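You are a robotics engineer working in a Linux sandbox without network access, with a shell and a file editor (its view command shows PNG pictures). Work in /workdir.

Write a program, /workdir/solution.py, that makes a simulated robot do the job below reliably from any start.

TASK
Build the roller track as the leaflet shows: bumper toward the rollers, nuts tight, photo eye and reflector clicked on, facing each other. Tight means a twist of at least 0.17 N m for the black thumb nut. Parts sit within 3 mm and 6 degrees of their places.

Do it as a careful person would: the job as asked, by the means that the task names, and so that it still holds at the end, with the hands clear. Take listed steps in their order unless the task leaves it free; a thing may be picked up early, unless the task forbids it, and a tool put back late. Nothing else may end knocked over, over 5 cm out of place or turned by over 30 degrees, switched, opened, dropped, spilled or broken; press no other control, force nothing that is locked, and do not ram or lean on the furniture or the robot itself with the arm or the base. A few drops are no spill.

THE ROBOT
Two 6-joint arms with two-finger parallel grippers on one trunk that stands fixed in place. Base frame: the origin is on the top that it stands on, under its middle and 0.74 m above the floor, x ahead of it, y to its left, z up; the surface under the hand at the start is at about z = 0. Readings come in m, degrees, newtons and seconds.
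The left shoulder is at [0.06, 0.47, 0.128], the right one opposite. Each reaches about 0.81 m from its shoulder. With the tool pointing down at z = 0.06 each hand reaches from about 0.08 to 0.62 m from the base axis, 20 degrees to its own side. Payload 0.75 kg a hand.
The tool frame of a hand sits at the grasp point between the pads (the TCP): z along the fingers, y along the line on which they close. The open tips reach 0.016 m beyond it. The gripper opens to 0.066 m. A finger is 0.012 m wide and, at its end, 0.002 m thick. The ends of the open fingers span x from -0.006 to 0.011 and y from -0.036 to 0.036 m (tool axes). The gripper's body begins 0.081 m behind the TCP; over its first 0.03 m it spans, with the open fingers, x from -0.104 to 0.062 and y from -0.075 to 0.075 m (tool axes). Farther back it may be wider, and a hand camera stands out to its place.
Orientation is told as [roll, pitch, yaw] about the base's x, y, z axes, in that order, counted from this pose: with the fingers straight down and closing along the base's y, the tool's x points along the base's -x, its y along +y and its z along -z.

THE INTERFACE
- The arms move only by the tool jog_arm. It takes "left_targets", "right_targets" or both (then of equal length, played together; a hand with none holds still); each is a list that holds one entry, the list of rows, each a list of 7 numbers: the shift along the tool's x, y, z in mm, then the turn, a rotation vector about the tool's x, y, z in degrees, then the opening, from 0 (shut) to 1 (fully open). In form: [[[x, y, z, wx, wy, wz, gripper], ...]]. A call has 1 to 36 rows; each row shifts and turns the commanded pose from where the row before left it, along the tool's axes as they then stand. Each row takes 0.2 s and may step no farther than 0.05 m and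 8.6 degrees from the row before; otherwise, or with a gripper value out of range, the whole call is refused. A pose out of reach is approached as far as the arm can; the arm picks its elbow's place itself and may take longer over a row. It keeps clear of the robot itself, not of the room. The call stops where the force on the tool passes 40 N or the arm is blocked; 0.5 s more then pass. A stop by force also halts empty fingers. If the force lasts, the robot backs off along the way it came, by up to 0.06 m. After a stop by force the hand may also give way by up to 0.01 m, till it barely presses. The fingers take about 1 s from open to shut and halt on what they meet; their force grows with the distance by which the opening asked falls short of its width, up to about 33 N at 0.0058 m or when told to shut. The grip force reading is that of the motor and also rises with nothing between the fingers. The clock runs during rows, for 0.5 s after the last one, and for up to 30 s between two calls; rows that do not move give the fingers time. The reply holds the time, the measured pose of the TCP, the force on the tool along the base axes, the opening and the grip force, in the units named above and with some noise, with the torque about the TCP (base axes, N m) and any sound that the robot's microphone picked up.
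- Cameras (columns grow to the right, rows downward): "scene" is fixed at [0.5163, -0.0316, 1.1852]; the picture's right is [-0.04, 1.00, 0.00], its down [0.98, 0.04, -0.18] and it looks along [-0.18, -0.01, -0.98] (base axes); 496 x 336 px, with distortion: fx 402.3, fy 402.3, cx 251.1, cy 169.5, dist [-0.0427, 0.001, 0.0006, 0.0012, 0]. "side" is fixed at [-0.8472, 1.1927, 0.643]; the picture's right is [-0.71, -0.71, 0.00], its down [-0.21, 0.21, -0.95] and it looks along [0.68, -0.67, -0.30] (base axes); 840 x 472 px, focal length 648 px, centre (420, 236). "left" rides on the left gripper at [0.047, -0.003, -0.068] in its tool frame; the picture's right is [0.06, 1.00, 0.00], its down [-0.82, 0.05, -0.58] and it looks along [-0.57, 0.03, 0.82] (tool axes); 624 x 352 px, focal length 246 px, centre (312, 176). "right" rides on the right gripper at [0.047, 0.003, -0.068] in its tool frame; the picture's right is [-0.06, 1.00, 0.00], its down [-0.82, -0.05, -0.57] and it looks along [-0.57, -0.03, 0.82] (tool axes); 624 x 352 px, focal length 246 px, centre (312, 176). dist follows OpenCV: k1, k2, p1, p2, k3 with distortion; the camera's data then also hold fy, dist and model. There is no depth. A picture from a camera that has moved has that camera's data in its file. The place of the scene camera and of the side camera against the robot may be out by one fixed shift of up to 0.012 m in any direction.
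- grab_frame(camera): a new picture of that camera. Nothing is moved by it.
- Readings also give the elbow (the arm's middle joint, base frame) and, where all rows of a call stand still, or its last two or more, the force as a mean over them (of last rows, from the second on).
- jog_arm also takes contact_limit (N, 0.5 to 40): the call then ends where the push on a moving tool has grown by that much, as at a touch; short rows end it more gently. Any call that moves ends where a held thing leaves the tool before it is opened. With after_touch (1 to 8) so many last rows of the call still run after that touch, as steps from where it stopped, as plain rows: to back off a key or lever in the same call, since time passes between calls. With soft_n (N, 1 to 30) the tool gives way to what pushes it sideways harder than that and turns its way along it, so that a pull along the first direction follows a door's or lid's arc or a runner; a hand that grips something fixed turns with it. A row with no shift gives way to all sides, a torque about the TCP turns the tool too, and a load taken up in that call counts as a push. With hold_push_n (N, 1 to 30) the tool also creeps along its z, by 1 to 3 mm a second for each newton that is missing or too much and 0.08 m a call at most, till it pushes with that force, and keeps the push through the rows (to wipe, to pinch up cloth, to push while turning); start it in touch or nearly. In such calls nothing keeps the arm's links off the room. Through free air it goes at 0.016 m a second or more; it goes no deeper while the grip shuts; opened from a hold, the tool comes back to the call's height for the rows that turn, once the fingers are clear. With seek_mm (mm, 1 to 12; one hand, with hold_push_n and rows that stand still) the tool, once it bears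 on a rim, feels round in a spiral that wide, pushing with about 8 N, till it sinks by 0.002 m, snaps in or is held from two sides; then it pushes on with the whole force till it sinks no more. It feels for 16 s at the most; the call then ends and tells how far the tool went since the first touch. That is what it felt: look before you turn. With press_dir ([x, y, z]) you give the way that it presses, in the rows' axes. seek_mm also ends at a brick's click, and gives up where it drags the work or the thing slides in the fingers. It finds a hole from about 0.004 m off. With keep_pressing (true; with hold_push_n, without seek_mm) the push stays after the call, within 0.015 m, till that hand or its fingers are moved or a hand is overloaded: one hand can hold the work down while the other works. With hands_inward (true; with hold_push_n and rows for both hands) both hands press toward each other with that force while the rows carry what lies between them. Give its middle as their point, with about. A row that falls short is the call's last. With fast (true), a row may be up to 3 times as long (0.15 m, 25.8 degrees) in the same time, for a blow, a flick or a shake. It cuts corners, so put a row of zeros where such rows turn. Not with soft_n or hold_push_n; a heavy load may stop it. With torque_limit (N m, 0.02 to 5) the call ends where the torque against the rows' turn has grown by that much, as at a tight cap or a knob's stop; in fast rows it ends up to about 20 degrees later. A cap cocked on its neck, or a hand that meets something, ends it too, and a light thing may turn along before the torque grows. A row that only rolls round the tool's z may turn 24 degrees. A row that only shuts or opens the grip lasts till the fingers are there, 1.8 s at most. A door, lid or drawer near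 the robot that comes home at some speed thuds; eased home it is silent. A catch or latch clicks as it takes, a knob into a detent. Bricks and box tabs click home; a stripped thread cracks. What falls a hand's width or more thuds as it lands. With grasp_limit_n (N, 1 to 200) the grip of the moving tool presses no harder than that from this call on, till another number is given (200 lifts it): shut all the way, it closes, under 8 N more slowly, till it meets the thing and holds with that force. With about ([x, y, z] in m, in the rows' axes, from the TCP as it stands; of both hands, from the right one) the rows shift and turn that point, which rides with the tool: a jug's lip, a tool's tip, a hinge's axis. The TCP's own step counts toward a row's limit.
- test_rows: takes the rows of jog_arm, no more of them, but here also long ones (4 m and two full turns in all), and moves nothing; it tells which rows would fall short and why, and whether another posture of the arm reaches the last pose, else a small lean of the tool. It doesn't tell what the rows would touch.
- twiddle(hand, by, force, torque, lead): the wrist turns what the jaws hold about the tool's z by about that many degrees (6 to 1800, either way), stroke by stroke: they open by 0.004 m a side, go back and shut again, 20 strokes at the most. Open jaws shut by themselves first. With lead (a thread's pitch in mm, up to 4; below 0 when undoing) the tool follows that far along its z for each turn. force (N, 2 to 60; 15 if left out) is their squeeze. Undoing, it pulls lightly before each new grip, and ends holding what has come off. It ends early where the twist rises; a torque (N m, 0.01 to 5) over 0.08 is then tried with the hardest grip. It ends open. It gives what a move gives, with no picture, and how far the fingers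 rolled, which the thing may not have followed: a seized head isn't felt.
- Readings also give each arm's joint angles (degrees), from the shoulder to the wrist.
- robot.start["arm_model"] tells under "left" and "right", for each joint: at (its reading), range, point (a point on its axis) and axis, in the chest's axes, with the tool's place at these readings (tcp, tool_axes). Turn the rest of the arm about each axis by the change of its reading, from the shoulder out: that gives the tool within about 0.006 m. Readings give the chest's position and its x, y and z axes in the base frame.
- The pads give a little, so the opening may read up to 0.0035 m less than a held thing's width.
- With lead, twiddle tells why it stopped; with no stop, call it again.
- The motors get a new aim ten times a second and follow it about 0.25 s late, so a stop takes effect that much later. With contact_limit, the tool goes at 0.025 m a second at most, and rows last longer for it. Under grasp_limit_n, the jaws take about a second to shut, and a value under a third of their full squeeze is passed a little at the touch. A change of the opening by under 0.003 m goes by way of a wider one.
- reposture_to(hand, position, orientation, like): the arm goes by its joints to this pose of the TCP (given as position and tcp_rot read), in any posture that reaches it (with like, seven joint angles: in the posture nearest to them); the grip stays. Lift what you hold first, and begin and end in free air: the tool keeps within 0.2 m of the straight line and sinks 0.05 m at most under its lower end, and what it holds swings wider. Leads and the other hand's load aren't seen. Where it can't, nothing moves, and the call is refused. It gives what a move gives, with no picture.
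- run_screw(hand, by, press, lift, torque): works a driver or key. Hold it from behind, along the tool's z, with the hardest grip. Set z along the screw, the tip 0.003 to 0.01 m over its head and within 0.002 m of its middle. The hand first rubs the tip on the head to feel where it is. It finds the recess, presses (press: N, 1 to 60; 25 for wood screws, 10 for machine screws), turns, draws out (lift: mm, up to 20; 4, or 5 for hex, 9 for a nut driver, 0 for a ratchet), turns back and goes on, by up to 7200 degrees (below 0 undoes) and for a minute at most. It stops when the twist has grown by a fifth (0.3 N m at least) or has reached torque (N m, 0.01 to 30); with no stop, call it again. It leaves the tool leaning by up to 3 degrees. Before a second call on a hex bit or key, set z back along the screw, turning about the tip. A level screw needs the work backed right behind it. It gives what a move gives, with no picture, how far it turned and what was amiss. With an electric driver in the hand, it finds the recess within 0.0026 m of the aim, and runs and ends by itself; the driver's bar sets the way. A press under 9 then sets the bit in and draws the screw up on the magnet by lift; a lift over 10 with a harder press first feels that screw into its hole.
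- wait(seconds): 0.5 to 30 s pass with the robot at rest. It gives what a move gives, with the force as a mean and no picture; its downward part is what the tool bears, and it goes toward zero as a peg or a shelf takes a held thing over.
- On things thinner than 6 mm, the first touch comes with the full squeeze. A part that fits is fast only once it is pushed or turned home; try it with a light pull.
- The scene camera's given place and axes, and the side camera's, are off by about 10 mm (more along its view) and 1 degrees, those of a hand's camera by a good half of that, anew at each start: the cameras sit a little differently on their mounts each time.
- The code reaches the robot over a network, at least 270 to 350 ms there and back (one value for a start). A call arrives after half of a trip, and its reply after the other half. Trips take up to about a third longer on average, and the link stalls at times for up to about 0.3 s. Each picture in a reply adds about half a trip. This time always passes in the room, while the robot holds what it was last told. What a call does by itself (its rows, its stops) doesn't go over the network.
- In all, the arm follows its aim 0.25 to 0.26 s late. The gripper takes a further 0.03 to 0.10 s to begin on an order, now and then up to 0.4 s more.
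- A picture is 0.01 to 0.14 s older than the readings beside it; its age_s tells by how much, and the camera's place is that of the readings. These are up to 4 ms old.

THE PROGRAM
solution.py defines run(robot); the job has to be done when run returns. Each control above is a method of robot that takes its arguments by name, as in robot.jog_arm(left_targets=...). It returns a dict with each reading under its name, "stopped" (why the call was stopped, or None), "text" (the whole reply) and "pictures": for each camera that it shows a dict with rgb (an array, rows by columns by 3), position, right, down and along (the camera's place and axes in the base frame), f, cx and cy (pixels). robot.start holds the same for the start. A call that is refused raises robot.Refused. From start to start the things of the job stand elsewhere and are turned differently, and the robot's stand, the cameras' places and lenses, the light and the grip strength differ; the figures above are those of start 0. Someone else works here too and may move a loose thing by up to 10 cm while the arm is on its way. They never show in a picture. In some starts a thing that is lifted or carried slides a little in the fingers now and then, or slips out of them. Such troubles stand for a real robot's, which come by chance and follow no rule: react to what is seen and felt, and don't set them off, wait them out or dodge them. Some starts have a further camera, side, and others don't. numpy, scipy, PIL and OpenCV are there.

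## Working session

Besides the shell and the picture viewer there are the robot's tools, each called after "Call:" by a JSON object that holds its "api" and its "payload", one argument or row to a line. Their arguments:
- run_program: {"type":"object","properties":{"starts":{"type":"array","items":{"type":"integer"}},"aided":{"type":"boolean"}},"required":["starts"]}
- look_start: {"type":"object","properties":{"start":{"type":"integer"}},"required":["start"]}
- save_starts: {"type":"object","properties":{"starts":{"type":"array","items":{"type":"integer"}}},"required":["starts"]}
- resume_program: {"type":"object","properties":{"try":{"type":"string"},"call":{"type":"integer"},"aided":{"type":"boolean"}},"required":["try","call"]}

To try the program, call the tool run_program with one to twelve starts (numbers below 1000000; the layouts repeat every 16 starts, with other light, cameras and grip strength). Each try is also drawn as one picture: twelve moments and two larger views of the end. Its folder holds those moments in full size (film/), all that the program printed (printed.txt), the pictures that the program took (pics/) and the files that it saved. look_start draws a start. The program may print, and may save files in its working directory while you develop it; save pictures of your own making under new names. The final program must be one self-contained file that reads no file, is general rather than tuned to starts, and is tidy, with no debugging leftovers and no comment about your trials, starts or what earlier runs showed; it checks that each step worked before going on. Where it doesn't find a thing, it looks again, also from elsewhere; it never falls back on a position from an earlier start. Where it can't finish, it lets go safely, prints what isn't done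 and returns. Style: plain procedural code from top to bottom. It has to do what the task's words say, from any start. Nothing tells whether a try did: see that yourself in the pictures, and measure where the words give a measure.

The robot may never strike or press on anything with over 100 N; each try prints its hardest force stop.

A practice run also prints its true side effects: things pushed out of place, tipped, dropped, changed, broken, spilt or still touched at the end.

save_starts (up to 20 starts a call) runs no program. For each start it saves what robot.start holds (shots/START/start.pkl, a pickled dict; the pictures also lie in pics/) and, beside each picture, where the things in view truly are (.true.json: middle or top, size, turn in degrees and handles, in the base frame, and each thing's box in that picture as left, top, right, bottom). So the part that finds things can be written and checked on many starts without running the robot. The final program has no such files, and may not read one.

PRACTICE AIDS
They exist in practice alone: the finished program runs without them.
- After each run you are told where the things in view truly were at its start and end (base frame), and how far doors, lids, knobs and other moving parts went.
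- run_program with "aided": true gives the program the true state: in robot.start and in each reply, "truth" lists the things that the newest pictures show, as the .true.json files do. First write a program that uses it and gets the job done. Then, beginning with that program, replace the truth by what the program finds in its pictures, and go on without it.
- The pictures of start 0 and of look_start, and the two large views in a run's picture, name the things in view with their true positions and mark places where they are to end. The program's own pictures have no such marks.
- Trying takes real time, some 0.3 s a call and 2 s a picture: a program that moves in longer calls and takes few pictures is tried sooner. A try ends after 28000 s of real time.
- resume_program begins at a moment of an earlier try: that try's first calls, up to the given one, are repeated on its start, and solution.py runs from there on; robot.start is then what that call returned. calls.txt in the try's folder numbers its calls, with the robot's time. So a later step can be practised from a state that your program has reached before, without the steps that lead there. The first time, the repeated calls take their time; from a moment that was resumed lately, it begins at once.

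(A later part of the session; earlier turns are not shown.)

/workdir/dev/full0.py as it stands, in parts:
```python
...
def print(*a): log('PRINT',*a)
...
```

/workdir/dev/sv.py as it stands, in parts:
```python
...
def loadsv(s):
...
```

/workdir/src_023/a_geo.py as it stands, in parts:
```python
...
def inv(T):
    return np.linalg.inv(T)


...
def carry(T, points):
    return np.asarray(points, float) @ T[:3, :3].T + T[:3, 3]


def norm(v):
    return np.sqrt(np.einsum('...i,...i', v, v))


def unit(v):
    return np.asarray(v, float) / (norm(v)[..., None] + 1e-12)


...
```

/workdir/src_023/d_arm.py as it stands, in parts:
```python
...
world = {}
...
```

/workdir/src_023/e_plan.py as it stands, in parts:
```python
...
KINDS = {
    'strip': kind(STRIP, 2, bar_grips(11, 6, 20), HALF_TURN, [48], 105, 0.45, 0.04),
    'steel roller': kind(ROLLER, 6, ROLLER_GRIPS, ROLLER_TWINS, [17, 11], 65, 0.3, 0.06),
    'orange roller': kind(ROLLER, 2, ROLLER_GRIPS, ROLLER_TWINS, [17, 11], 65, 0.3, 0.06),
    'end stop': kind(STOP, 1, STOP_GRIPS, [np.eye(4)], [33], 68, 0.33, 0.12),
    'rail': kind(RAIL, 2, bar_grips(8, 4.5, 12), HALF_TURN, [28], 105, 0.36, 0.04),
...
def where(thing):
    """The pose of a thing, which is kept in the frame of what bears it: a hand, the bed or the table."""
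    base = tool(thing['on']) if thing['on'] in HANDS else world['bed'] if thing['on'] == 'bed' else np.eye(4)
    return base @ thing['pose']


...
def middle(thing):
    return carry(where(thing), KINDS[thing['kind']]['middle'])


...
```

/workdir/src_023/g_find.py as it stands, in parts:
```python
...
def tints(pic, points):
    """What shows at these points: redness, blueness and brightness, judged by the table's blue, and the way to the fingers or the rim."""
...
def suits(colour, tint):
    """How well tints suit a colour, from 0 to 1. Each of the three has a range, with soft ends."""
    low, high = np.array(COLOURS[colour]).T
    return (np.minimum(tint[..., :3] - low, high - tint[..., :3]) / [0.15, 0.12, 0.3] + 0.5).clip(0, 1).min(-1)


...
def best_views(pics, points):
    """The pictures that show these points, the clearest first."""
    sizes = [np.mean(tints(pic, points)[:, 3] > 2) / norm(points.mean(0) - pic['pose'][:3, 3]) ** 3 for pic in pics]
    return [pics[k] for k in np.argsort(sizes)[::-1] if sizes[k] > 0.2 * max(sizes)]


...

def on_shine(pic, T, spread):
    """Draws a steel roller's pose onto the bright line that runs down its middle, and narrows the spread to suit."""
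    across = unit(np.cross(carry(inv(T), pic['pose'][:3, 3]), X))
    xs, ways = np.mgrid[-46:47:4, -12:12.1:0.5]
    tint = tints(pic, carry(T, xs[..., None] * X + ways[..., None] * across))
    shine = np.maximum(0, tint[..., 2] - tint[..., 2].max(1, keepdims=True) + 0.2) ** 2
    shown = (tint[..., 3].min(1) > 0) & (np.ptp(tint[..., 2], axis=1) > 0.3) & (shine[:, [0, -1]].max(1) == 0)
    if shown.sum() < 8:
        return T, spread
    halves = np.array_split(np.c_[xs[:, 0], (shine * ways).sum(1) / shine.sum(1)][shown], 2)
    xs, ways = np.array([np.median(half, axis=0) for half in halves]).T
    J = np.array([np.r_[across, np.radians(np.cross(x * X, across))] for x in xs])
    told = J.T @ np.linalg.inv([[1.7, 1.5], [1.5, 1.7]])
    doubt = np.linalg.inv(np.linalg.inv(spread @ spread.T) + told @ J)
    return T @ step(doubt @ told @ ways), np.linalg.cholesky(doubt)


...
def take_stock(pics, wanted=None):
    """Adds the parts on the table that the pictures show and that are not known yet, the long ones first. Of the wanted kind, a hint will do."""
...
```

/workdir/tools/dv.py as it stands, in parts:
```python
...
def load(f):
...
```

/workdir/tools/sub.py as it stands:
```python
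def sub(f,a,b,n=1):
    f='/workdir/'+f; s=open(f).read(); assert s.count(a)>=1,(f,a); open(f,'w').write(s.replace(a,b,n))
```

```bash
cd /workdir && cat dev/det.py dev/pv.py dev/sv.py; ls dev tools
```

```text
exec(open('/workdir/dev/sv.py').read())
def log(*a): O.append(a[1][:3]+" "+" ".join(a[2:][-4:]).replace("0.","."))
for s in sys.argv[1:]:
    P,D=loadsv(s); t=time.process_time(); world.update(things=[],misses=[],bare=False,pegs=[],strays=set(),bad_grips=[],surveys=1); O=[]; take_stock(P)
    odd=[(t['kind'],t['pose'][2,:3].round(1).tolist()) for t in world['things'] if 'roller' not in t['kind'] and t['pose'][2,2]<.97]
    print(s,int(s)%16,len(P),f'{time.process_time()-t:.0f}s',[n for n in KINDS if missing(n)],odd,'\n    ',', '.join(O),flush=True)
    pickle.dump(world['things'],open(f'/tmp/things{s}.pkl','wb'))
exec(open('/workdir/dev/sv.py').read())
def pvdraw(P,things,z=1.5):
    M=plan_view(P); im=(np.exp(np.dstack([M[...,0]+M[...,2],M[...,2],M[...,1]+M[...,2]]))*125).clip(0,255).astype(np.uint8); im=cv2.resize(im,None,fx=z,fy=z,interpolation=cv2.INTER_CUBIC)
    px=lambda p:tuple(int(v) for v in (((p[:2]-CELLS[0,0,:2])/2+.5)*z-.5)[::-1])
    for t in things:
        C=KINDS[t['kind']]['cloud']; h=cv2.convexHull(np.array([px(p) for p in carry(where(t),C)])); cv2.polylines(im,[h],True,(255,0,255),1)
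        cv2.putText(im,f"{t['kind'][:3]}{t.get('score',0)*100:.0f} {angle(where(t)[:3,2],Z):.0f}",px(middle(t)+[-12,10,0]),0,.4,(255,255,0),1)
    return im[20:-20,40:-40]
if __name__=='__main__' and sys.argv[0].endswith('pv.py'):
    ims=[]
    for s in sys.argv[1:]:
        P,D=loadsv(s); ims.append(label(pvdraw(P,pickle.load(open(f'/tmp/things{s}.pkl','rb'))).copy(),s))
    sheet('v/a.png',ims,2)
exec(open('/workdir/tools/dv.py').read())
def loadsv(s):
    d=glob.glob(f'/workdir/runs/018_start{s}/survey.pkl')
    if d:
        d=d[0]; D=pickle.load(open(d,'rb')); a,w,n=pickle.load(open(d.replace('survey.pkl','ck_survey.pkl'),'rb')); arms.update(a); world.update(w)
        P=[]
        for p in D['pics']:
            q=prepare(dict(rgb=p['rgb'],f=p['f'],cx=p['centre'][0]+.5,cy=p['centre'][1]+.5,right=[1,0,0],along=[0,0,1],position=[0,0,0])); q.update(p); q['fingers']=[solid(c)['solids'][0] for c,_ in q['fingers']]; P.append(q)
        for h,k in zip(HANDS,(0,-8)):
            for q in (P[:len(P)//2] if h=='left' else P[len(P)//2:]): q.setdefault('hand',h)
        for h in HANDS: arms[h]['table']=table_tint([q for q in P if q['hand']==h][:2])
        return P,D
    d=sorted(glob.glob(f'/workdir/runs/*_start{s}/ck_01.pkl'))[-1]; a,w,n=pickle.load(open(d,'rb')); arms.update(a); world.update(w); run=d.split('/')[3]; P=[]
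    end=[int(l[1:].split()[0]) for l in open(d.replace('ck_01.pkl','log.txt')) if 'stock rail' in l][0]
    for f in sorted(glob.glob(d.replace('ck_01.pkl','p0[0-3]*.pkl'))):
        if n<pickle.load(open(f,'rb'))['call']<=end: P.append(loadp(run,f[-7:-4]))
    settint(run)
    return P,None
dev:
alias.py
bed.pkl
bed.py
close.py
crop.py
det.py
e1.py
e10.py
e11.py
e12.py
e13.py
e14.py
e2.py
e3.py
e4.py
e5.py
e6.py
e7.py
e8.py
e9.py
fing.py
fric.py
fric2.py
full.py
full0.py
go.py
hook.py
inhand.py
insp.py
kin.pkl
kin.py
kin2.py
kin3.py
leaf.py
leaf2.py
mock.py
mos.py
nutcases.py
nutfit.py
parts.py
peg.py
picks022.pkl
plan1.py
plan2.py
pv.py
rolfit.py
rolvar.py
small.py
start.py
stopfit.py
stress.py
sv.py
tmp.py
tru.py
x0.py

tools:
calls.py
dv.py
grid.py
mk.py
plot.py
sheet.py
show.py
smoke.py
sub.py
tr.py
up.py
```

```bash
cd /workdir && cat tools/dv.py dev/hook.py dev/crop.py; (python dev/det.py 70 91 && python dev/pv.py 70 91) 2>&1 | tail
```

```text
import os; os.environ['OPENBLAS_NUM_THREADS']='1'
import glob,pickle,sys,time,json
import numpy as np, cv2
np.set_printoptions(precision=2,suppress=True,linewidth=170)
for _f in sorted(glob.glob('/workdir/src/*.py')): exec(compile(open(_f).read(),_f,'exec'))
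def draw(pic,items,s=2,gamma=0.7,others=()):
    im=cv2.resize((255*(pic['rgb']/255.)**gamma).astype(np.uint8),None,fx=s,fy=s,interpolation=cv2.INTER_CUBIC)
    for it in items:
        shape,T=it[:2]; col=it[2] if len(it)>2 else (255,0,0)
        f=outline(pic,shape,T,others)
        if len(f)==0: continue
        for p in project(pic,carry(inv(pic['pose'])@T,f[:,:3])):
            cv2.circle(im,tuple(int(v) for v in ((p+.5)*s-.5)*16),int(8*max(1,s/2)),col,-1,cv2.LINE_AA,4)
    return im
def label(im,t): cv2.putText(im,str(t),(4,14),0,0.5,(255,255,0),1); return im
def sheet(f,ims,c):
    h=max(i.shape[0] for i in ims); w=max(i.shape[1] for i in ims)
    W=np.zeros((h*((len(ims)+c-1)//c),w*c,3),np.uint8)
    for k,i in enumerate(ims): W[k//c*h:k//c*h+i.shape[0],k%c*w:k%c*w+i.shape[1]]=i
    cv2.imwrite(f,W[:,:,::-1])
MOUNT0={h:frame(np.array([s*.0600,.9982,0]),np.array([-.574,s*.0345,.818]),[47,-s*3,-68]) for h,s in(('left',1),('right',-1))}
def rpy(a): return Rotation.from_euler('xyz',a,degrees=True).as_matrix()@np.diag([-1.,1,-1])
def stpose(st,h):
    T=np.eye(4); T[:3,:3]=rpy(st[h+'_tcp_rot']); T[:3,3]=np.array(st[h+'_position'])*1000; return T
def load(f):
    L=pickle.load(open(f,'rb')); P=[]; M={}
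    for l in L:
        p=prepare(l['pic']); p.update(cam=l['cam'],tag=l['tag'],st=l['st'],truth=l.get('truth')); P.append(p)
        h=l['cam']
        if h in MOUNT0:
            p['opening']=l['st'][h+'_opening']*1000
            if h not in M:
                p['pose']=MOUNT0[h]
                b=max((track(p,finger_edges(p['opening']),pose((0,0,z)),np.diag([4,3,3,.4,.4,.4])) for z in(-10,-5,0,5,10)),key=lambda f:f['match'])
                M[h]=inv(b['pose'])@MOUNT0[h]; print(h,'mount',unstep(b['pose']),b['match'])
            p['mount']=M[h]; p['tool']=p['read']@inv(MOUNT0[h]); p['pose']=p['tool']@M[h]
            p['fingers']=moved(fingers(p['opening']),inv(M[h]))['solids']
    return P
def wspread(T,centre,mm,deg):
    "spread in shape frame for world-axis shifts and turns about centre"
    R=T[:3,:3].T; c=carry(inv(T),centre); S=np.zeros((6,6)); S[:3,:3]=R*mm; S[3:,3:]=R*deg; S[:3,3:]=np.radians(np.cross(c,S[3:,3:].T)).T; return S
def shapefit(make,P0,pics,Ts,fixed=(),iters=4,reach=(3,2,2,1.5,1.5,1.5),others=None,sig=3):
    "joint fit of shape parameters and per-picture poses"
    p=dict(P0); K=[k for k in p if k not in fixed]; Ts=list(Ts)
    for it in range(iters):
        S=make(p); dS=[make(dict(p,**{k:p[k]+.002})) for k in K]
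        H=np.zeros((len(K)+6*len(pics),)*2); g=np.zeros(len(H)); ms=[]
        for j,pic in enumerate(pics):
            f=outline(pic,S,Ts[j],others[j] if others else (),gap=1.5); px,n,mv=linearise(pic,Ts[j],f); way,cl=nearest_edges(pic,px,n,reach[it]); Jp=np.einsum('ni,nij->nj',n,mv)
            eye=carry(inv(Ts[j]),pic['pose'][:3,3])
            def allpts(S):
                o=[np.vstack(S['edges'])[:,:6]]
                for a,b,r in S['tubes']:
                    ax=unit(b-a); out=eye-a-ax*((eye-a)@ax); near=min(.9,r/norm(out))
                    for s in(-1,1):
                        rim=r*(near*unit(out)+s*np.sqrt(1-near**2)*np.cross(ax,unit(out))); o.append(edge(a+rim,b+rim,Z,Z)['edges'][0][:,:6])
                return np.vstack(o)
            A=allpts(S); from scipy.spatial import cKDTree; idx=cKDTree(A).query(f)[1]
            J=np.zeros((len(f),len(H))); J[:,len(K)+6*j:][:,:6]=Jp
            for k,s in enumerate(dS):
                B=allpts(s)
                if len(B)==len(A): J[:,k]=((B-A)[idx,:3]*Jp[:,:3]).sum(1)/.002
            w=cl/(1+(way/(.4*reach[it]))**2)**2; H+=(J.T*w)@J; g+=(J.T*w)@way; ms.append(np.mean(cl*np.exp(-(way/.8)**2)))
        H[range(len(K)),range(len(K))]+=1/sig**2; H+=np.eye(len(H))*1e-3
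        d=np.linalg.solve(H,g)
        for k,v in zip(K,d): p[k]+=v
        Ts=[T@step(v) for T,v in zip(Ts,d[len(K):].reshape(-1,6))]
    sd=np.sqrt(np.diag(np.linalg.inv(H)))
    print(' '.join(f'{k}={p[k]:.2f}({s:.2f})' for k,s in zip(K,sd)),np.array(ms))
    return p,Ts
def loadp(run,no):
    d=glob.glob('/workdir/runs/'+run+'*')[0]; r=pickle.load(open(f'{d}/p{int(no):03d}.pkl','rb')); p=prepare(r['raw']); p['no']=no; p['rec']=r
    if 'mount' in r: p.update(pose=r['pose'],hand=r['hand'],fingers=moved(fingers(r['opening']),inv(r['mount']))['solids'])
    return p
def ray(p,u,v): return p['pose'][:3,:3]@np.r_[(np.array([u,v])-p['centre'])/p['f'],1]
def ground(p,u,v,z=0): r=ray(p,u,v); o=p['pose'][:3,3]; return o+r*(z-o[2])/r[2]
def tri(*obs):
    A=np.zeros((3,3)); b=np.zeros(3)
    for p,u,v in obs: r=unit(ray(p,u,v)); M=np.eye(3)-np.outer(r,r); A+=M; b+=M@p['pose'][:3,3]
    return np.linalg.solve(A,b)
def log(*a): pass
def settint(run):
    P=[loadp(run,k) for k in range(2,9) if glob.glob('/workdir/runs/'+run+f'*/p{k:03d}.pkl')]
    for h in HANDS: arms.setdefault(h,{})['table']=table_tint([p for p in P if p['hand']==h][-3:])
import pickle,time,sys,traceback,os
np.set_printoptions(precision=2,suppress=True,linewidth=200)
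_LOG=open('log.txt','w',buffering=1)
_S=dict(n=0,pics=0,t=0,cur=None)
_print=print
def log(*a): _print(f"[{_S['n']} {_S['t']:.0f}s]",*a,file=_LOG)
def down(x,y,z,yaw=0,pitch=0): return pose((x,y,z),(0,0,yaw))@pose(turn=(0,180+pitch,0))
def truth(name):
    return [t for t in world['truth'] if name in t['name']]
class _R:
    def __init__(s,r): s.r=r; s.start=r.start; s.Refused=r.Refused
    def __getattr__(s,k):
        f=getattr(s.r,k)
        def g(**a):
            if _S['t']>_S.get('limit',1e9): raise Exception('dev time limit')
            r=f(**a); _S['n']+=1; _S['t']=r.get('time',_S['t'])
            if 'truth' in r: world['truth']=r['truth']['things'] if isinstance(r['truth'],dict) else r['truth']
            if k=='grab_frame':
                _flush(); _S['pics']+=1; p=r['pictures'][a['camera']]; _S['raw']=p
            elif k!='test_rows':
                h=a.get('hand') or ('left' if 'left_targets' in a else 'right')
                extra=[l for l in r['text'].split('\n') if not l.startswith(('left_','right_','time','chest')) and 'joints allow' not in l]
                if extra or _S.get('verbose'): log('  >',k,{x:v for x,v in a.items() if 'targets' not in x},'F',r[h+'_ft_force'],'M',r[h+'_moment'],'open',r[h+'_opening'],r[h+'_gripper_force'],' / '.join(extra))
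            return r
        return g
def _flush():
    c=_S['cur']
    if c: pickle.dump(c,open(f"p{c['no']:03d}.pkl",'wb'))
    _S['cur']=None
_look0=look
def look(hand):
    pic=_look0(hand); _S['cur']=dict(no=_S['pics'],call=_S['n'],raw=_S['raw'],hand=hand,pose=pic['pose'],mount=arms[hand]['mount'],opening=arms[hand]['opening'],fits=[]); return pic
_hunt0=hunt
def hunt(pic,shape,T,spread,others=(),**k):
    t=time.process_time(); f=_hunt0(pic,shape,T,spread,others,**k)
    name=([n for n,v in globals().items() if v is shape]+['BED'])[0]
    if _S['cur']: _S['cur']['fits'].append(dict(name=name,prior=inv(pic['pose'])@T,view=inv(pic['pose'])@f['pose'],spread=spread,match=f['match'],others=[(carry(inv(pic['pose']),c),p@pic['pose']) for c,p in others] if name=='ROLLER' else ()))
    log(f"  p{_S['pics']} {name} m{f['match']:.2f} n{f['count']}",unstep(inv(T)@f['pose']),'sd',np.sqrt(np.diag(np.linalg.inv(f['told']+1e-4*np.eye(6)))).round(1),f"{time.process_time()-t:.1f}s"); return f
def checkpoint(name):
    pickle.dump((arms,{k:v for k,v in world.items() if k!='robot'},_S['n']),open(f'ck_{name}.pkl','wb')); log('CHECKPOINT',name)
def restore(robot,f):
    a,w,n=pickle.load(open('/workdir/runs/'+f,'rb')); arms.update(a); world.update(w,robot=robot); _S['n']=n
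def dev(f):
    def run(robot):
        t=robot.start.get('truth')
        if t: world['truth']=t['things'] if isinstance(t,dict) else t
        try: f(_R(robot))
        except Exception: log(traceback.format_exc()); _print(traceback.format_exc()[-150:])
        _flush()
    return run
def view(hand,target,d,yaw,lean):
    T=down(0,0,0,yaw,35-lean); T[:3,3]=np.array(target)-T[:3,:3]@(MOUNT[hand][:3,3]+MOUNT[hand][:3,2]*d); return T
def tpose(t,dz=0): return pose(np.array(t['centre'])*1000+[0,0,dz],(0,0,t['yaw']))
def wspread(T,mm,deg):
    R=T[:3,:3].T; S=np.zeros((6,6)); S[:3,:3]=R*mm; S[3:,3:]=R*deg; return S

_play0=play
_MV=open('moves.txt','w')
def play(hand,aims,grip=None,**o):
    a=arms[hand]; before=joints(hand,a['read']); a0=joints(hand,a['aim']); sag=a['sag'].copy(); who=sys._getframe(1).f_code.co_name+'<'+sys._getframe(2).f_code.co_name
    try: return _play0(hand,aims,grip,**o)
    finally: _print(_S['n'],_S['t'],hand,who,len(aims),int(held(hand) is not None),*np.r_[before,a0,joints(hand,aims[-1]),joints(hand,a['read']),sag,a['force']].round(3),file=_MV,flush=True)
_hold0=hold_at
def hold_at(hand,T,mm,high,points):
    n=_S['n']
    try: _hold0(hand,T,mm,high,points)
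    finally:
        off=np.reshape(carry(tool(hand),points)-carry(T,points),(-1,3)); log('  hold_at',_S['n']-n,off[norm(off[:,:2]).argmax()].round(1))
def _true(thing):
    tr=world.get('truth') or []; b=[t for t in tr if 'bed' in t['name']]
    if b: _S['tbed']=pose(np.array(b[0]['centre'])*[1000,1000,0],b[0]['yaw']*Z)@pose(-13.5*X)
    c=[t for t in tr if thing['kind'].split()[-1] in t['name'] and thing['kind'].split()[0] in t['name']]
    if not c or 'tbed' not in _S: return ''
    m=carry(inv(world['bed']),middle(thing)); B=pose(_S['tbed'][:3,3],heading(world['bed'][:3,0])*Z) if abs((heading(world['bed'][:3,0])-heading(_S['tbed'][:3,0])+180)%360-180)<1 else _S['tbed']
    t=min(c,key=lambda t:norm(carry(inv(B),np.array(t['centre'])*1000)-m)); d=carry(inv(B),np.array(t['centre'])*1000)-m
    return f"TRUE-est {d.round(1)} yaw {(t['yaw']-heading(B[:3,0])+180)%360-180:.0f} tilt {t['tilt']}" if norm(d)<45 else ''
_log0=log
def log(*a):
    if a[0] in ('hover','down','wiggled','result','NUT','HARD','hold','place','seated'):
        l=sys._getframe(1).f_locals; a+=(_true(l.get('thing') or l.get('nut')),)
    _log0(*a)
exec(open('/workdir/tools/dv.py').read())
def crops(run,nos,point,size=300,mm=90,items=lambda p:[],gamma=.6):
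    ims=[]
    for no in nos:
        p=loadp(run,no) if np.isscalar(no) else no; s=carry(inv(p['pose']),point); u,v=project(p,s); z=size/(mm*p['f']/s[2])
        im=draw(p,items(p),z,gamma); im=cv2.copyMakeBorder(im,size,size,size,size,0); x,y=int(np.clip(u*z+size/2,0,im.shape[1]-size)),int(np.clip(v*z+size/2,0,im.shape[0]-size))
        ims.append(label(im[y:y+size,x:x+size].copy(),p['no']))
    return ims
70 6 20 25s [] [] 
     rai .80 .76 .05 .03, str .53 .48 .09 .08, end .54 .09 .07, ora .41 .39 .05 .04, ste .30 .30 .24 .24, pho .43, nut .60 .60 .59 .52, ref .42 .42 .28
91 11 20 23s [] [] 
     rai .78 .77 .19 .04, str .47 .43 .16 .09, end .53 .09 .09, ora .44 .43 .04 .04, ste .28 .27 .27 .27, pho .37, nut .58 .52 .52 .52, ref .38 .37 .20
```

View /workdir/v/a.png

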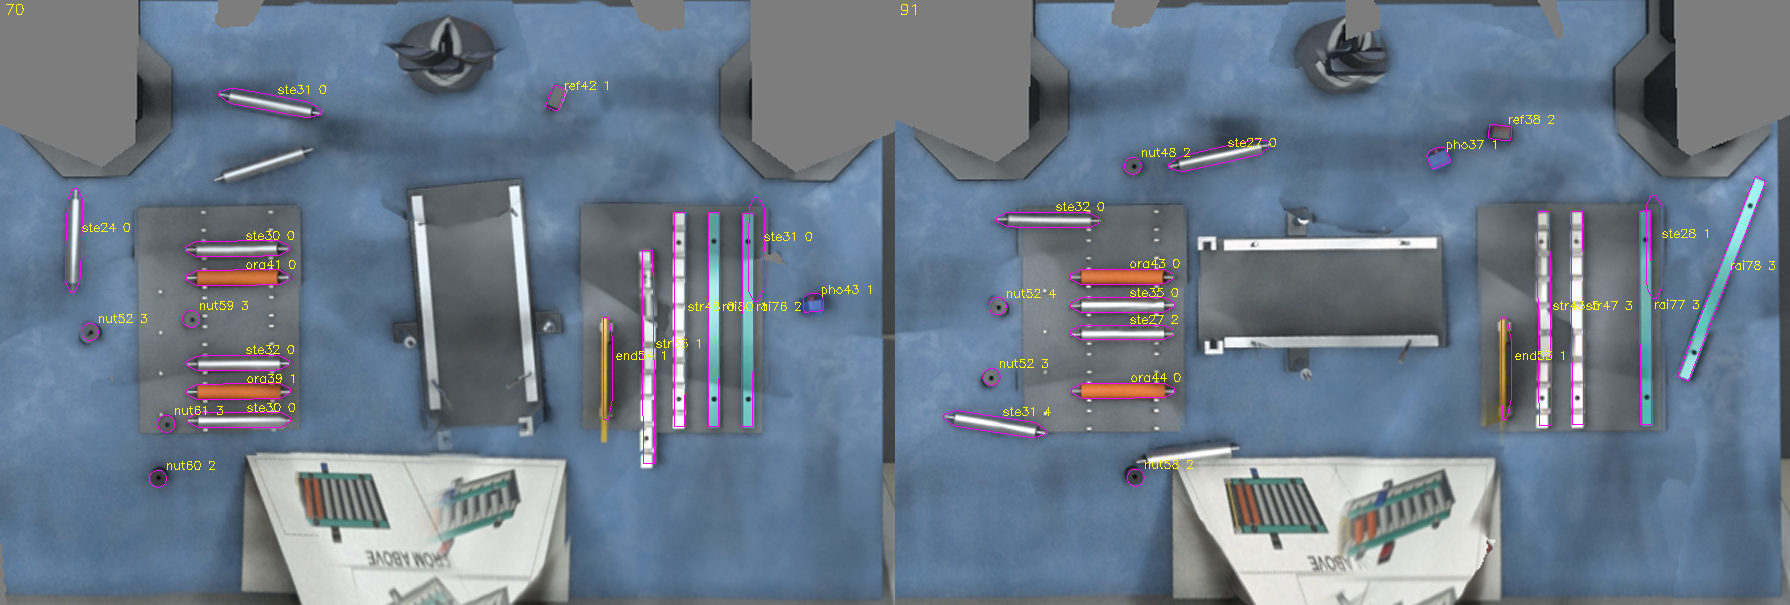

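```bash
cd /workdir && ls shots/0 shots/0/pics | head -30; python - <<'E'
import json,glob
for f in sorted(glob.glob('/workdir/shots/6/pics/*.true.json'))[:4]:
    d=json.load(open(f)); t=d['things'] if isinstance(d,dict) else d
    print(f,[(x['name'],[round(v*1000) for v in x.get('centre',x.get('top',[]))]) for x in t])
E
```

```text
shots/0:
pics
start.pkl

shots/0/pics:
000_left.json
000_left.png
000_left.true.json
000_right.json
000_right.png
000_right.true.json
000_scene.json
000_scene.png
000_scene.true.json
000_side.json
000_side.png
000_side.true.json
/workdir/shots/6/pics/000_left.true.json [('roller track bed', [338, 40, 33]), ('white bearing strip', [352, 313, 18]), ('teal guide rail', [352, 403, 14]), ('white bearing strip', [402, 271, 18]), ('teal guide rail', [352, 358, 14]), ('steel roller', [66, -235, 10]), ('steel roller', [260, -278, 18]), ('steel roller', [250, -497, 10]), ('steel roller', [147, -243, 10]), ('steel roller', [412, -276, 18]), ('steel roller', [488, -276, 18]), ('orange brake roller', [298, -278, 18]), ('orange brake roller', [450, -276, 18]), ('yellow end stop', [418, 218, 34]), ('black thumb nut', [372, -475, 7]), ('black thumb nut', [494, -371, 15])]
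/workdir/shots/6/pics/000_right.true.json [('roller track bed', [338, 40, 33]), ('white bearing strip', [352, 313, 18]), ('teal guide rail', [352, 403, 14]), ('white bearing strip', [402, 271, 18]), ('teal guide rail', [352, 358, 14]), ('steel roller', [66, -235, 10]), ('steel roller', [260, -278, 18]), ('steel roller', [250, -497, 10]), ('steel roller', [147, -243, 10]), ('steel roller', [412, -276, 18]), ('steel roller', [488, -276, 18]), ('orange brake roller', [298, -278, 18]), ('orange brake roller', [450, -276, 18]), ('yellow end stop', [418, 218, 34]), ('black thumb nut', [372, -475, 7]), ('black thumb nut', [494, -371, 15])]
/workdir/shots/6/pics/000_scene.true.json [('roller track bed', [338, 40, 33]), ('white bearing strip', [352, 313, 18]), ('teal guide rail', [352, 403, 14]), ('white bearing strip', [402, 271, 18]), ('teal guide rail', [352, 358, 14]), ('steel roller', [66, -235, 10]), ('steel roller', [260, -278, 18]), ('steel roller', [250, -497, 10]), ('steel roller', [147, -243, 10]), ('steel roller', [412, -276, 18]), ('steel roller', [488, -276, 18]), ('orange brake roller', [298, -278, 18]), ('orange brake roller', [450, -276, 18]), ('yellow end stop', [418, 218, 34]), ('black thumb nut', [372, -475, 7]), ('black thumb nut', [494, -371, 15])]
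/workdir/shots/6/pics/000_side.true.json [('roller track bed', [338, 40, 33]), ('white bearing strip', [352, 313, 18]), ('teal guide rail', [352, 403, 14]), ('white bearing strip', [402, 271, 18]), ('teal guide rail', [352, 358, 14]), ('steel roller', [66, -235, 10]), ('steel roller', [260, -278, 18]), ('steel roller', [250, -497, 10]), ('steel roller', [147, -243, 10]), ('steel roller', [412, -276, 18]), ('steel roller', [488, -276, 18]), ('orange brake roller', [298, -278, 18]), ('orange brake roller', [450, -276, 18]), ('yellow end stop', [418, 218, 34]), ('black thumb nut', [372, -475, 7]), ('black thumb nut', [494, -371, 15])]
```

```bash
cd /workdir && cat > dev/rol.py <<'E'
exec(open('/workdir/dev/sv.py').read())
def tr(s,name):
    d=json.load(open(f'/workdir/shots/{int(s)%16}/pics/000_scene.true.json')); t=d['things'] if isinstance(d,dict) else d
    return np.array([x['centre'] for x in t if name in x['name']])*1000
def gl(T,pics):
    out=[]
    for pic in pics:
        across = unit(np.cross(carry(inv(T), pic['pose'][:3, 3]), X))
        xs, ways = np.mgrid[-46:47:4, -11:11.1:0.5]
        tint = tints(pic, carry(T, xs[..., None] * X + ways[..., None] * across))
        b=tint[...,2]; sh=tint[...,3].min(1)>0
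        g=b[:,14:31].max(1)-np.maximum(b[:,:14].min(1),b[:,31:].min(1))
        if sh.sum()>5: out.append(np.percentile(g[sh],25))
    return np.array(out)
_c=candidates
def candidates(name,plan,taken,pics):
    f=_c(name,plan,taken,pics)
    if name=='steel roller':
        R=tr(S,'steel'); seen=set()
        for t in f:
            d=norm((R-middle(t))[:,:2]); k=d.argmin(); ok=d[k]<15
            if ok and k in seen: continue
            if ok: seen.add(k)
            g=gl(t['pose'],best_views(pics,carry(t['pose'],KINDS[name]['cloud'][::11]))[:4])
            if t['score']>.08 or ok: print(S,'REAL' if ok else 'fake',f"{t['score']:.2f}",middle(t).round(0),g,flush=True)
        if len(seen)<6: print(S,'MISSED',R[[k for k in range(6) if k not in seen]])
        raise StopIteration
    return f
for S in sys.argv[1:]:
    P,D=loadsv(S); world.update(things=[],misses=[],bare=False,bad_grips=[],surveys=1)
    try: take_stock(P)
    except StopIteration: pass
E
(python dev/rol.py 32 49 66 51 36 37 54 39 70 91 > /tmp/a.txt &  python dev/rol.py 56 41 58 59 28 29 62 31 88 68 > /tmp/b.txt; wait); cat /tmp/a.txt /tmp/b.txt | grep -v REAL; cat /tmp/a.txt /tmp/b.txt | grep REAL | sort -k3 | head -24
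```

```text
32 fake 0.25 [270. 401.   8.] [-0.03  0.55  0.    0.52]
32 fake 0.22 [446. 179.  17.] [ 0.04 -0.21]
32 fake 0.20 [322. 393.   9.] [0.61 0.53 0.49]
32 fake 0.19 [444. 392.  14.] [0.51 0.66 0.04 0.54]
32 fake 0.17 [446. 409.  22.] [-0.01  0.56  0.01  0.01]
49 fake 0.23 [468. 305.  10.] [ 0.05 -0.    0.01  0.06]
49 fake 0.20 [420. 205.  11.] [-0.01 -0.04 -0.01  0.12]
49 fake 0.16 [548. 221.  16.] [-0.    0.68  0.  ]
49 fake 0.16 [324. 411.  11.] [0.56 0.25 0.55 0.61]
49 fake 0.12 [ 132. -400.   14.] [ 0.05 -0.02]
49 fake 0.08 [178. 277.  19.] [0.   0.02 0.7 ]
66 fake 0.19 [399. 239.   7.] [0.11 0.07 0.55 0.36]
66 fake 0.13 [ 206. -171.   11.] [0.04 0.02 0.01 0.04]
66 fake 0.10 [154. 361.  16.] [0.01 0.02 0.23]
51 fake 0.26 [288. 417.   3.] [0.   0.56 0.45]
51 fake 0.25 [436. 417.   8.] [-0.03  0.23  0.01  0.55]
51 fake 0.25 [209. 340.  16.] [0.06 0.01 0.01 0.03]
51 fake 0.22 [488. 277.  19.] [0.02 0.03 0.04 0.02]
51 fake 0.21 [356. 416.   4.] [0.02 0.36 0.54]
51 fake 0.17 [255. 191.   7.] [0.02 0.03 0.02 0.02]
51 fake 0.08 [398. 192.  20.] [0.07 0.51 0.2 ]
36 fake 0.28 [211. 366.  11.] [ 0.09 -0.05  0.56 -0.16]
36 fake 0.20 [318. 365.  14.] [ 0.1   0.07 -0.01  0.6 ]
36 fake 0.15 [395. 358.  14.] [ 0.18  0.1  -0.01 -0.01]
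37 fake 0.14 [433. 194.  11.] [ 0.05 -0.01  0.53]
37 fake 0.11 [160. 470.  14.] [0.04 0.03]
37 fake 0.09 [372. 201.  16.] [ 0.04 -0.    0.01]
54 fake 0.22 [252. 371.  17.] [ 0.01 -0.01  0.03  0.03]
54 fake 0.20 [259. 420.  27.] [ 0.45 -0.01 -0.02  0.01]
54 fake 0.19 [443. 419.  12.] [-0.01  0.01  0.46 -0.  ]
54 fake 0.18 [434. 403.  18.] [0.51 0.66 0.57 0.53]
54 fake 0.15 [313. 398.  12.] [0.6  0.01 0.62 0.03]
39 fake 0.20 [410. 270.   4.] [0.16 0.12 0.25 0.54]
39 fake 0.09 [166. 343.  20.] [0.03 0.02 0.01]
39 fake 0.08 [165. 373.  17.] [ 0.   -0.01  0.33  0.9 ]
39 fake 0.08 [130. 394.  11.] [0.03 0.   0.03]
70 fake 0.31 [259. 411.   6.] [-0.01  0.47 -0.01  0.55]
70 fake 0.23 [329. 403.   8.] [0.59 0.52]
70 fake 0.17 [437. 402.  17.] [0.59 0.72 0.64 0.55]
70 fake 0.15 [438. 402.  17.] [0.56 0.71 0.54 0.55]
70 fake 0.15 [257. 403.  16.] [0.64 0.53 0.61 0.55]
70 fake 0.14 [439. 187.  14.] [ 0.05 -0.27  0.4 ]
91 fake 0.28 [255. 415.  11.] [ 0.46 -0.06 -0.15  0.01]
91 fake 0.22 [442. 423.  21.] [ 0.6  -0.01 -0.01  0.01]
91 fake 0.18 [324. 415.   5.] [-0.01  0.54  0.52]
91 fake 0.16 [418. 191.  12.] [0.02 0.16 0.44]
91 fake 0.09 [491. 268.  26.] [0.16 0.01 0.9  0.02]
56 fake 0.27 [206. 322.  10.] [0.07 0.02 0.02 0.01]
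56 fake 0.18 [435. 188.  12.] [ 0.04 -0.4  -0.05]
56 fake 0.16 [ 490. -364.   14.] [0.02 0.02 0.  ]
56 fake 0.11 [249. 398.  10.] [ 0.01 -0.01  0.01 -0.02]
41 fake 0.31 [252. 414.  10.] [ 0.47  0.    0.01 -0.01]
41 fake 0.19 [418. 191.  13.] [ 0.04 -0.01  0.44]
41 fake 0.17 [355. 401.  12.] [0.59 0.65 0.01]
41 fake 0.16 [436. 406.  18.] [0.59 0.66 0.42 0.53]
41 fake 0.16 [442. 421.  20.] [-0.01  0.01  0.42  0.01]
41 fake 0.15 [288. 401.  13.] [0.64 0.02 0.61 0.09]
58 fake 0.13 [ 388. -275.    8.] [0.05 0.09 0.02 0.02]
58 fake 0.13 [ 404. -318.   20.] [0.84 0.79 0.83 0.67]
58 fake 0.11 [120. 390.  14.] [ 0.04 -0.01]
58 fake 0.10 [420. 146.  12.] [ 0.58 -0.01 -0.   -0.01]
58 fake 0.10 [284. 293.  21.] [0.01 0.01 0.   0.01]
58 fake 0.09 [218. 214.  24.] [0.02 0.01 0.7  0.67]
59 fake 0.26 [291. 416.   0.] [-0.03  0.52  0.49  0.51]
59 fake 0.20 [435. 407.  16.] [0.56 0.09 0.64 0.53]
59 fake 0.18 [372. 416.   0.] [-0.05  0.51  0.56  0.52]
59 fake 0.18 [416. 191.  13.] [0.03 0.13 0.44]
28 fake 0.27 [318. 412.   6.] [-0.    0.49  0.48]
28 fake 0.17 [322. 399.  15.] [0.64 0.64 0.46 0.57]
28 fake 0.14 [454. 302.  15.] [ 0.03  0.03  0.05 -0.03]
28 fake 0.13 [326. 190.  14.] [0.02 0.   0.01 0.  ]
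28 fake 0.10 [132. 400.  14.] [0.06 0.02]
29 fake 0.13 [493. 294.  18.] [ 0.04  0.02  0.03 -0.01]
29 fake 0.13 [302. 338.  14.] [ 0.06  0.09  0.02 -0.06]
29 fake 0.13 [440. 359.  14.] [0.34 0.6  0.52 0.03]
29 fake 0.12 [356. 192.  14.] [ 0.04  0.   -0.01]
62 fake 0.16 [319. 409.  11.] [0.65 0.02 0.4 ]
62 fake 0.15 [427. 411.  14.] [0.53 0.63 0.55 0.24]
62 fake 0.13 [276. 450.  14.] [0.01 0.   0.01]
62 fake 0.10 [402. 245.   4.] [0.12 0.1  0.68 0.1 ]
31 fake 0.27 [450. 413.   2.] [0.05 0.01 0.52]
31 fake 0.20 [262. 423.  23.] [ 0.41 -0.01  0.03 -0.01]
31 fake 0.18 [ 353. -221.   14.] [0.06 0.01 0.  ]
31 fake 0.12 [496. 282.  14.] [0.03 0.03 0.04 0.01]
88 fake 0.23 [204. 322.  13.] [0.1  0.   0.03]
88 fake 0.22 [434. 189.  12.] [ 0.07 -0.18 -0.07]
88 fake 0.14 [ 490. -364.   14.] [0.02 0.03 0.01]
88 fake 0.09 [374. 184.  18.] [0.05 0.01 0.08 0.03]
68 fake 0.20 [ 439. -427.   12.] [0.16 0.02 0.05]
68 fake 0.17 [163. 177.   6.] [ 0.01  0.    0.01 -0.  ]
68 fake 0.17 [ 393. -272.    6.] [0.1  0.02 0.13 0.  ]
68 fake 0.15 [394. 355.  11.] [ 0.06 -0.01 -0.09]
68 fake 0.15 [328. 365.  22.] [ 0.13 -0.01 -0.07 -0.21]
32 REAL 0.19 [ 199. -192.   14.] [0.87 0.99 0.76]
59 REAL 0.20 [ 534. -204.   15.] [0.39 0.4 ]
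28 REAL 0.20 [ 642. -371.   14.] [0.57 0.48]
59 REAL 0.21 [ 133. -164.   10.] [0.81 0.81 0.64 0.76]
31 REAL 0.22 [ 188. -225.   21.] [0.93 0.62]
28 REAL 0.23 [ 330. -298.   16.] [0.75 0.42 0.63 0.34]
51 REAL 0.23 [ 631. -354.   11.] [0.88 0.75 0.76 0.66]
70 REAL 0.24 [ 145. -246.    9.] [1.08 0.81 0.86]
70 REAL 0.24 [ 247. -499.   13.] [0.88 0.74]
41 REAL 0.24 [ 406. -294.   15.] [0.7  0.87 0.56 0.41]
28 REAL 0.25 [ 178. -307.   11.] [0.52 0.79 0.75]
59 REAL 0.25 [ 218. -393.   13.] [0.84 0.8  0.59 0.73]
54 REAL 0.25 [ 247. -502.   10.] [0.61 0.68]
28 REAL 0.25 [ 370. -300.   15.] [0.48 0.81 0.9  0.58]
31 REAL 0.25 [ 414. -293.   10.] [0.87 0.83 0.6  0.38]
41 REAL 0.25 [ 484. -293.   19.] [0.84 0.89 0.7  0.59]
91 REAL 0.26 [ 536. -206.   14.] [0.56 0.52]
28 REAL 0.27 [ 104. -233.    8.] [0.82 0.67 0.78]
91 REAL 0.27 [ 134. -164.   10.] [0.9  0.97 0.75 0.91]
91 REAL 0.27 [ 370. -294.   22.] [0.97 0.77 0.71 0.96]
32 REAL 0.27 [ 571. -470.   13.] [0.77 0.88 0.81 0.74]
62 REAL 0.28 [ 217. -243.   18.] [0.88 0.74 0.9  0.68]
41 REAL 0.28 [ 250. -464.    9.] [0.77 0.46]
28 REAL 0.28 [ 280. -522.   10.] [0.86 0.38 0.67]
```

```bash
cd /workdir && python - <<'E'
exec(open('tools/sub.py').read())
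sub('src/g_find.py','''def on_shine(pic, T, spread):
    """Draws a steel roller's pose onto the bright line that runs down its middle, and narrows the spread to suit."""
    across = unit(np.cross(carry(inv(T), pic['pose'][:3, 3]), X))
    xs, ways = np.mgrid[-46:47:4, -12:12.1:0.5]
    tint = tints(pic, carry(T, xs[..., None] * X + ways[..., None] * across))
''','''def cuts(pic, T):
    """Lines across a roller at T: their direction in its frame, the ways along and across it, and the tints there."""
    across = unit(np.cross(carry(inv(T), pic['pose'][:3, 3]), X))
    xs, ways = np.mgrid[-46:47:4, -12:12.1:0.5]
    return across, xs, ways, tints(pic, carry(T, xs[..., None] * X + ways[..., None] * across))


def gleam(T, pics):
    """The share of a steel roller's length on which it shows a colourless bright line between dark flanks."""
    votes = [0.5]
    for tint in (cuts(pic, T)[3] for pic in pics):
        tint = tint[tint[:, 10:-10, 3].min(1) > 0]
        line = np.where(suits('steel', tint * [1, 1, 0, 0]) > 0.5, tint[..., 2], -9)[:, 14:-14].max(1)
        votes.extend(((line - np.maximum(tint[:, :16, 2].min(1), tint[:, -16:, 2].min(1))) / 0.3).clip(0, 1))
    return np.mean(votes)


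def on_shine(pic, T, spread):
    """Draws a steel roller's pose onto the bright line that runs down its middle, and narrows the spread to suit."""
    across, xs, ways, tint = cuts(pic, T)
''')
E
cat > dev/rol.py <<'E'
exec(open('/workdir/dev/sv.py').read())
def tr(s,name):
    d=json.load(open(f'/workdir/shots/{int(s)%16}/pics/000_scene.true.json')); t=d['things'] if isinstance(d,dict) else d
    return np.array([x['centre'] for x in t if name in x['name']])*1000
_c=candidates
def candidates(name,plan,taken,pics):
    f=_c(name,plan,taken,pics)
    if name=='steel roller':
        R=tr(S,'steel'); seen=set()
        for t in f:
            d=norm((R-middle(t))[:,:2]); k=d.argmin(); ok=d[k]<15
            if ok and k in seen: continue
            if ok: seen.add(k)
            g=gleam(t['pose'],best_views(pics,carry(t['pose'],KINDS[name]['cloud'][::11]))[:4])
            if t['score']>.08 or ok: print(S,'REAL' if ok else 'fake',f"{t['score']:.2f} {g:.2f}",middle(t).round(0),flush=True)
        if len(seen)<6: print(S,'MISSED',R[[k for k in range(6) if k not in seen]])
        raise StopIteration
    return f
for S in sys.argv[1:]:
    P,D=loadsv(S); world.update(things=[],misses=[],bare=False,bad_grips=[],surveys=1)
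    try: take_stock(P)
    except StopIteration: pass
E
(python dev/rol.py 32 49 66 51 36 37 54 39 70 91 > /tmp/a.txt &  python dev/rol.py 56 41 58 59 28 29 62 31 88 68 > /tmp/b.txt; wait); cat /tmp/a.txt /tmp/b.txt | grep -v REAL | sort -k4 -r | head -20; cat /tmp/a.txt /tmp/b.txt | grep REAL | sort -k4 | head -14
```

```text
58 fake 0.13 0.91 [ 404. -318.   20.]
58 fake 0.09 0.73 [218. 214.  24.]
91 fake 0.09 0.66 [491. 268.  26.]
39 fake 0.08 0.60 [165. 373.  17.]
49 fake 0.08 0.58 [178. 277.  19.]
66 fake 0.10 0.54 [154. 361.  16.]
68 fake 0.20 0.53 [ 439. -427.   12.]
39 fake 0.09 0.46 [166. 343.  20.]
68 fake 0.17 0.46 [ 393. -272.    6.]
39 fake 0.20 0.44 [410. 270.   4.]
29 fake 0.13 0.42 [493. 294.  18.]
58 fake 0.10 0.41 [284. 293.  21.]
36 fake 0.20 0.40 [318. 365.  14.]
36 fake 0.28 0.40 [211. 366.  11.]
49 fake 0.16 0.39 [548. 221.  16.]
66 fake 0.19 0.39 [399. 239.   7.]
31 fake 0.20 0.39 [262. 423.  23.]
58 fake 0.13 0.39 [ 388. -275.    8.]
28 fake 0.14 0.37 [454. 302.  15.]
28 fake 0.10 0.36 [132. 400.  14.]
59 REAL 0.29 0.54 [ 363. -294.   15.]
56 REAL 0.31 0.60 [ 363. -295.   15.]
49 REAL 0.28 0.63 [ 610. -241.    6.]
58 REAL 0.37 0.89 [ 612. -497.   10.]
56 REAL 0.37 0.89 [ 637. -390.    9.]
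62 REAL 0.28 0.92 [ 647. -299.   13.]
36 REAL 0.46 0.93 [ 322. -586.   10.]
68 REAL 0.41 0.93 [ 323. -588.   10.]
32 REAL 0.38 0.94 [ 557. -335.   12.]
88 REAL 0.39 0.94 [ 637. -390.    9.]
66 REAL 0.35 0.97 [ 354. -109.    9.]
62 REAL 0.34 0.97 [477.  -3.  11.]
66 REAL 0.44 0.99 [  25. -129.    8.]
54 REAL 0.35 0.99 [  63. -237.   11.]
```

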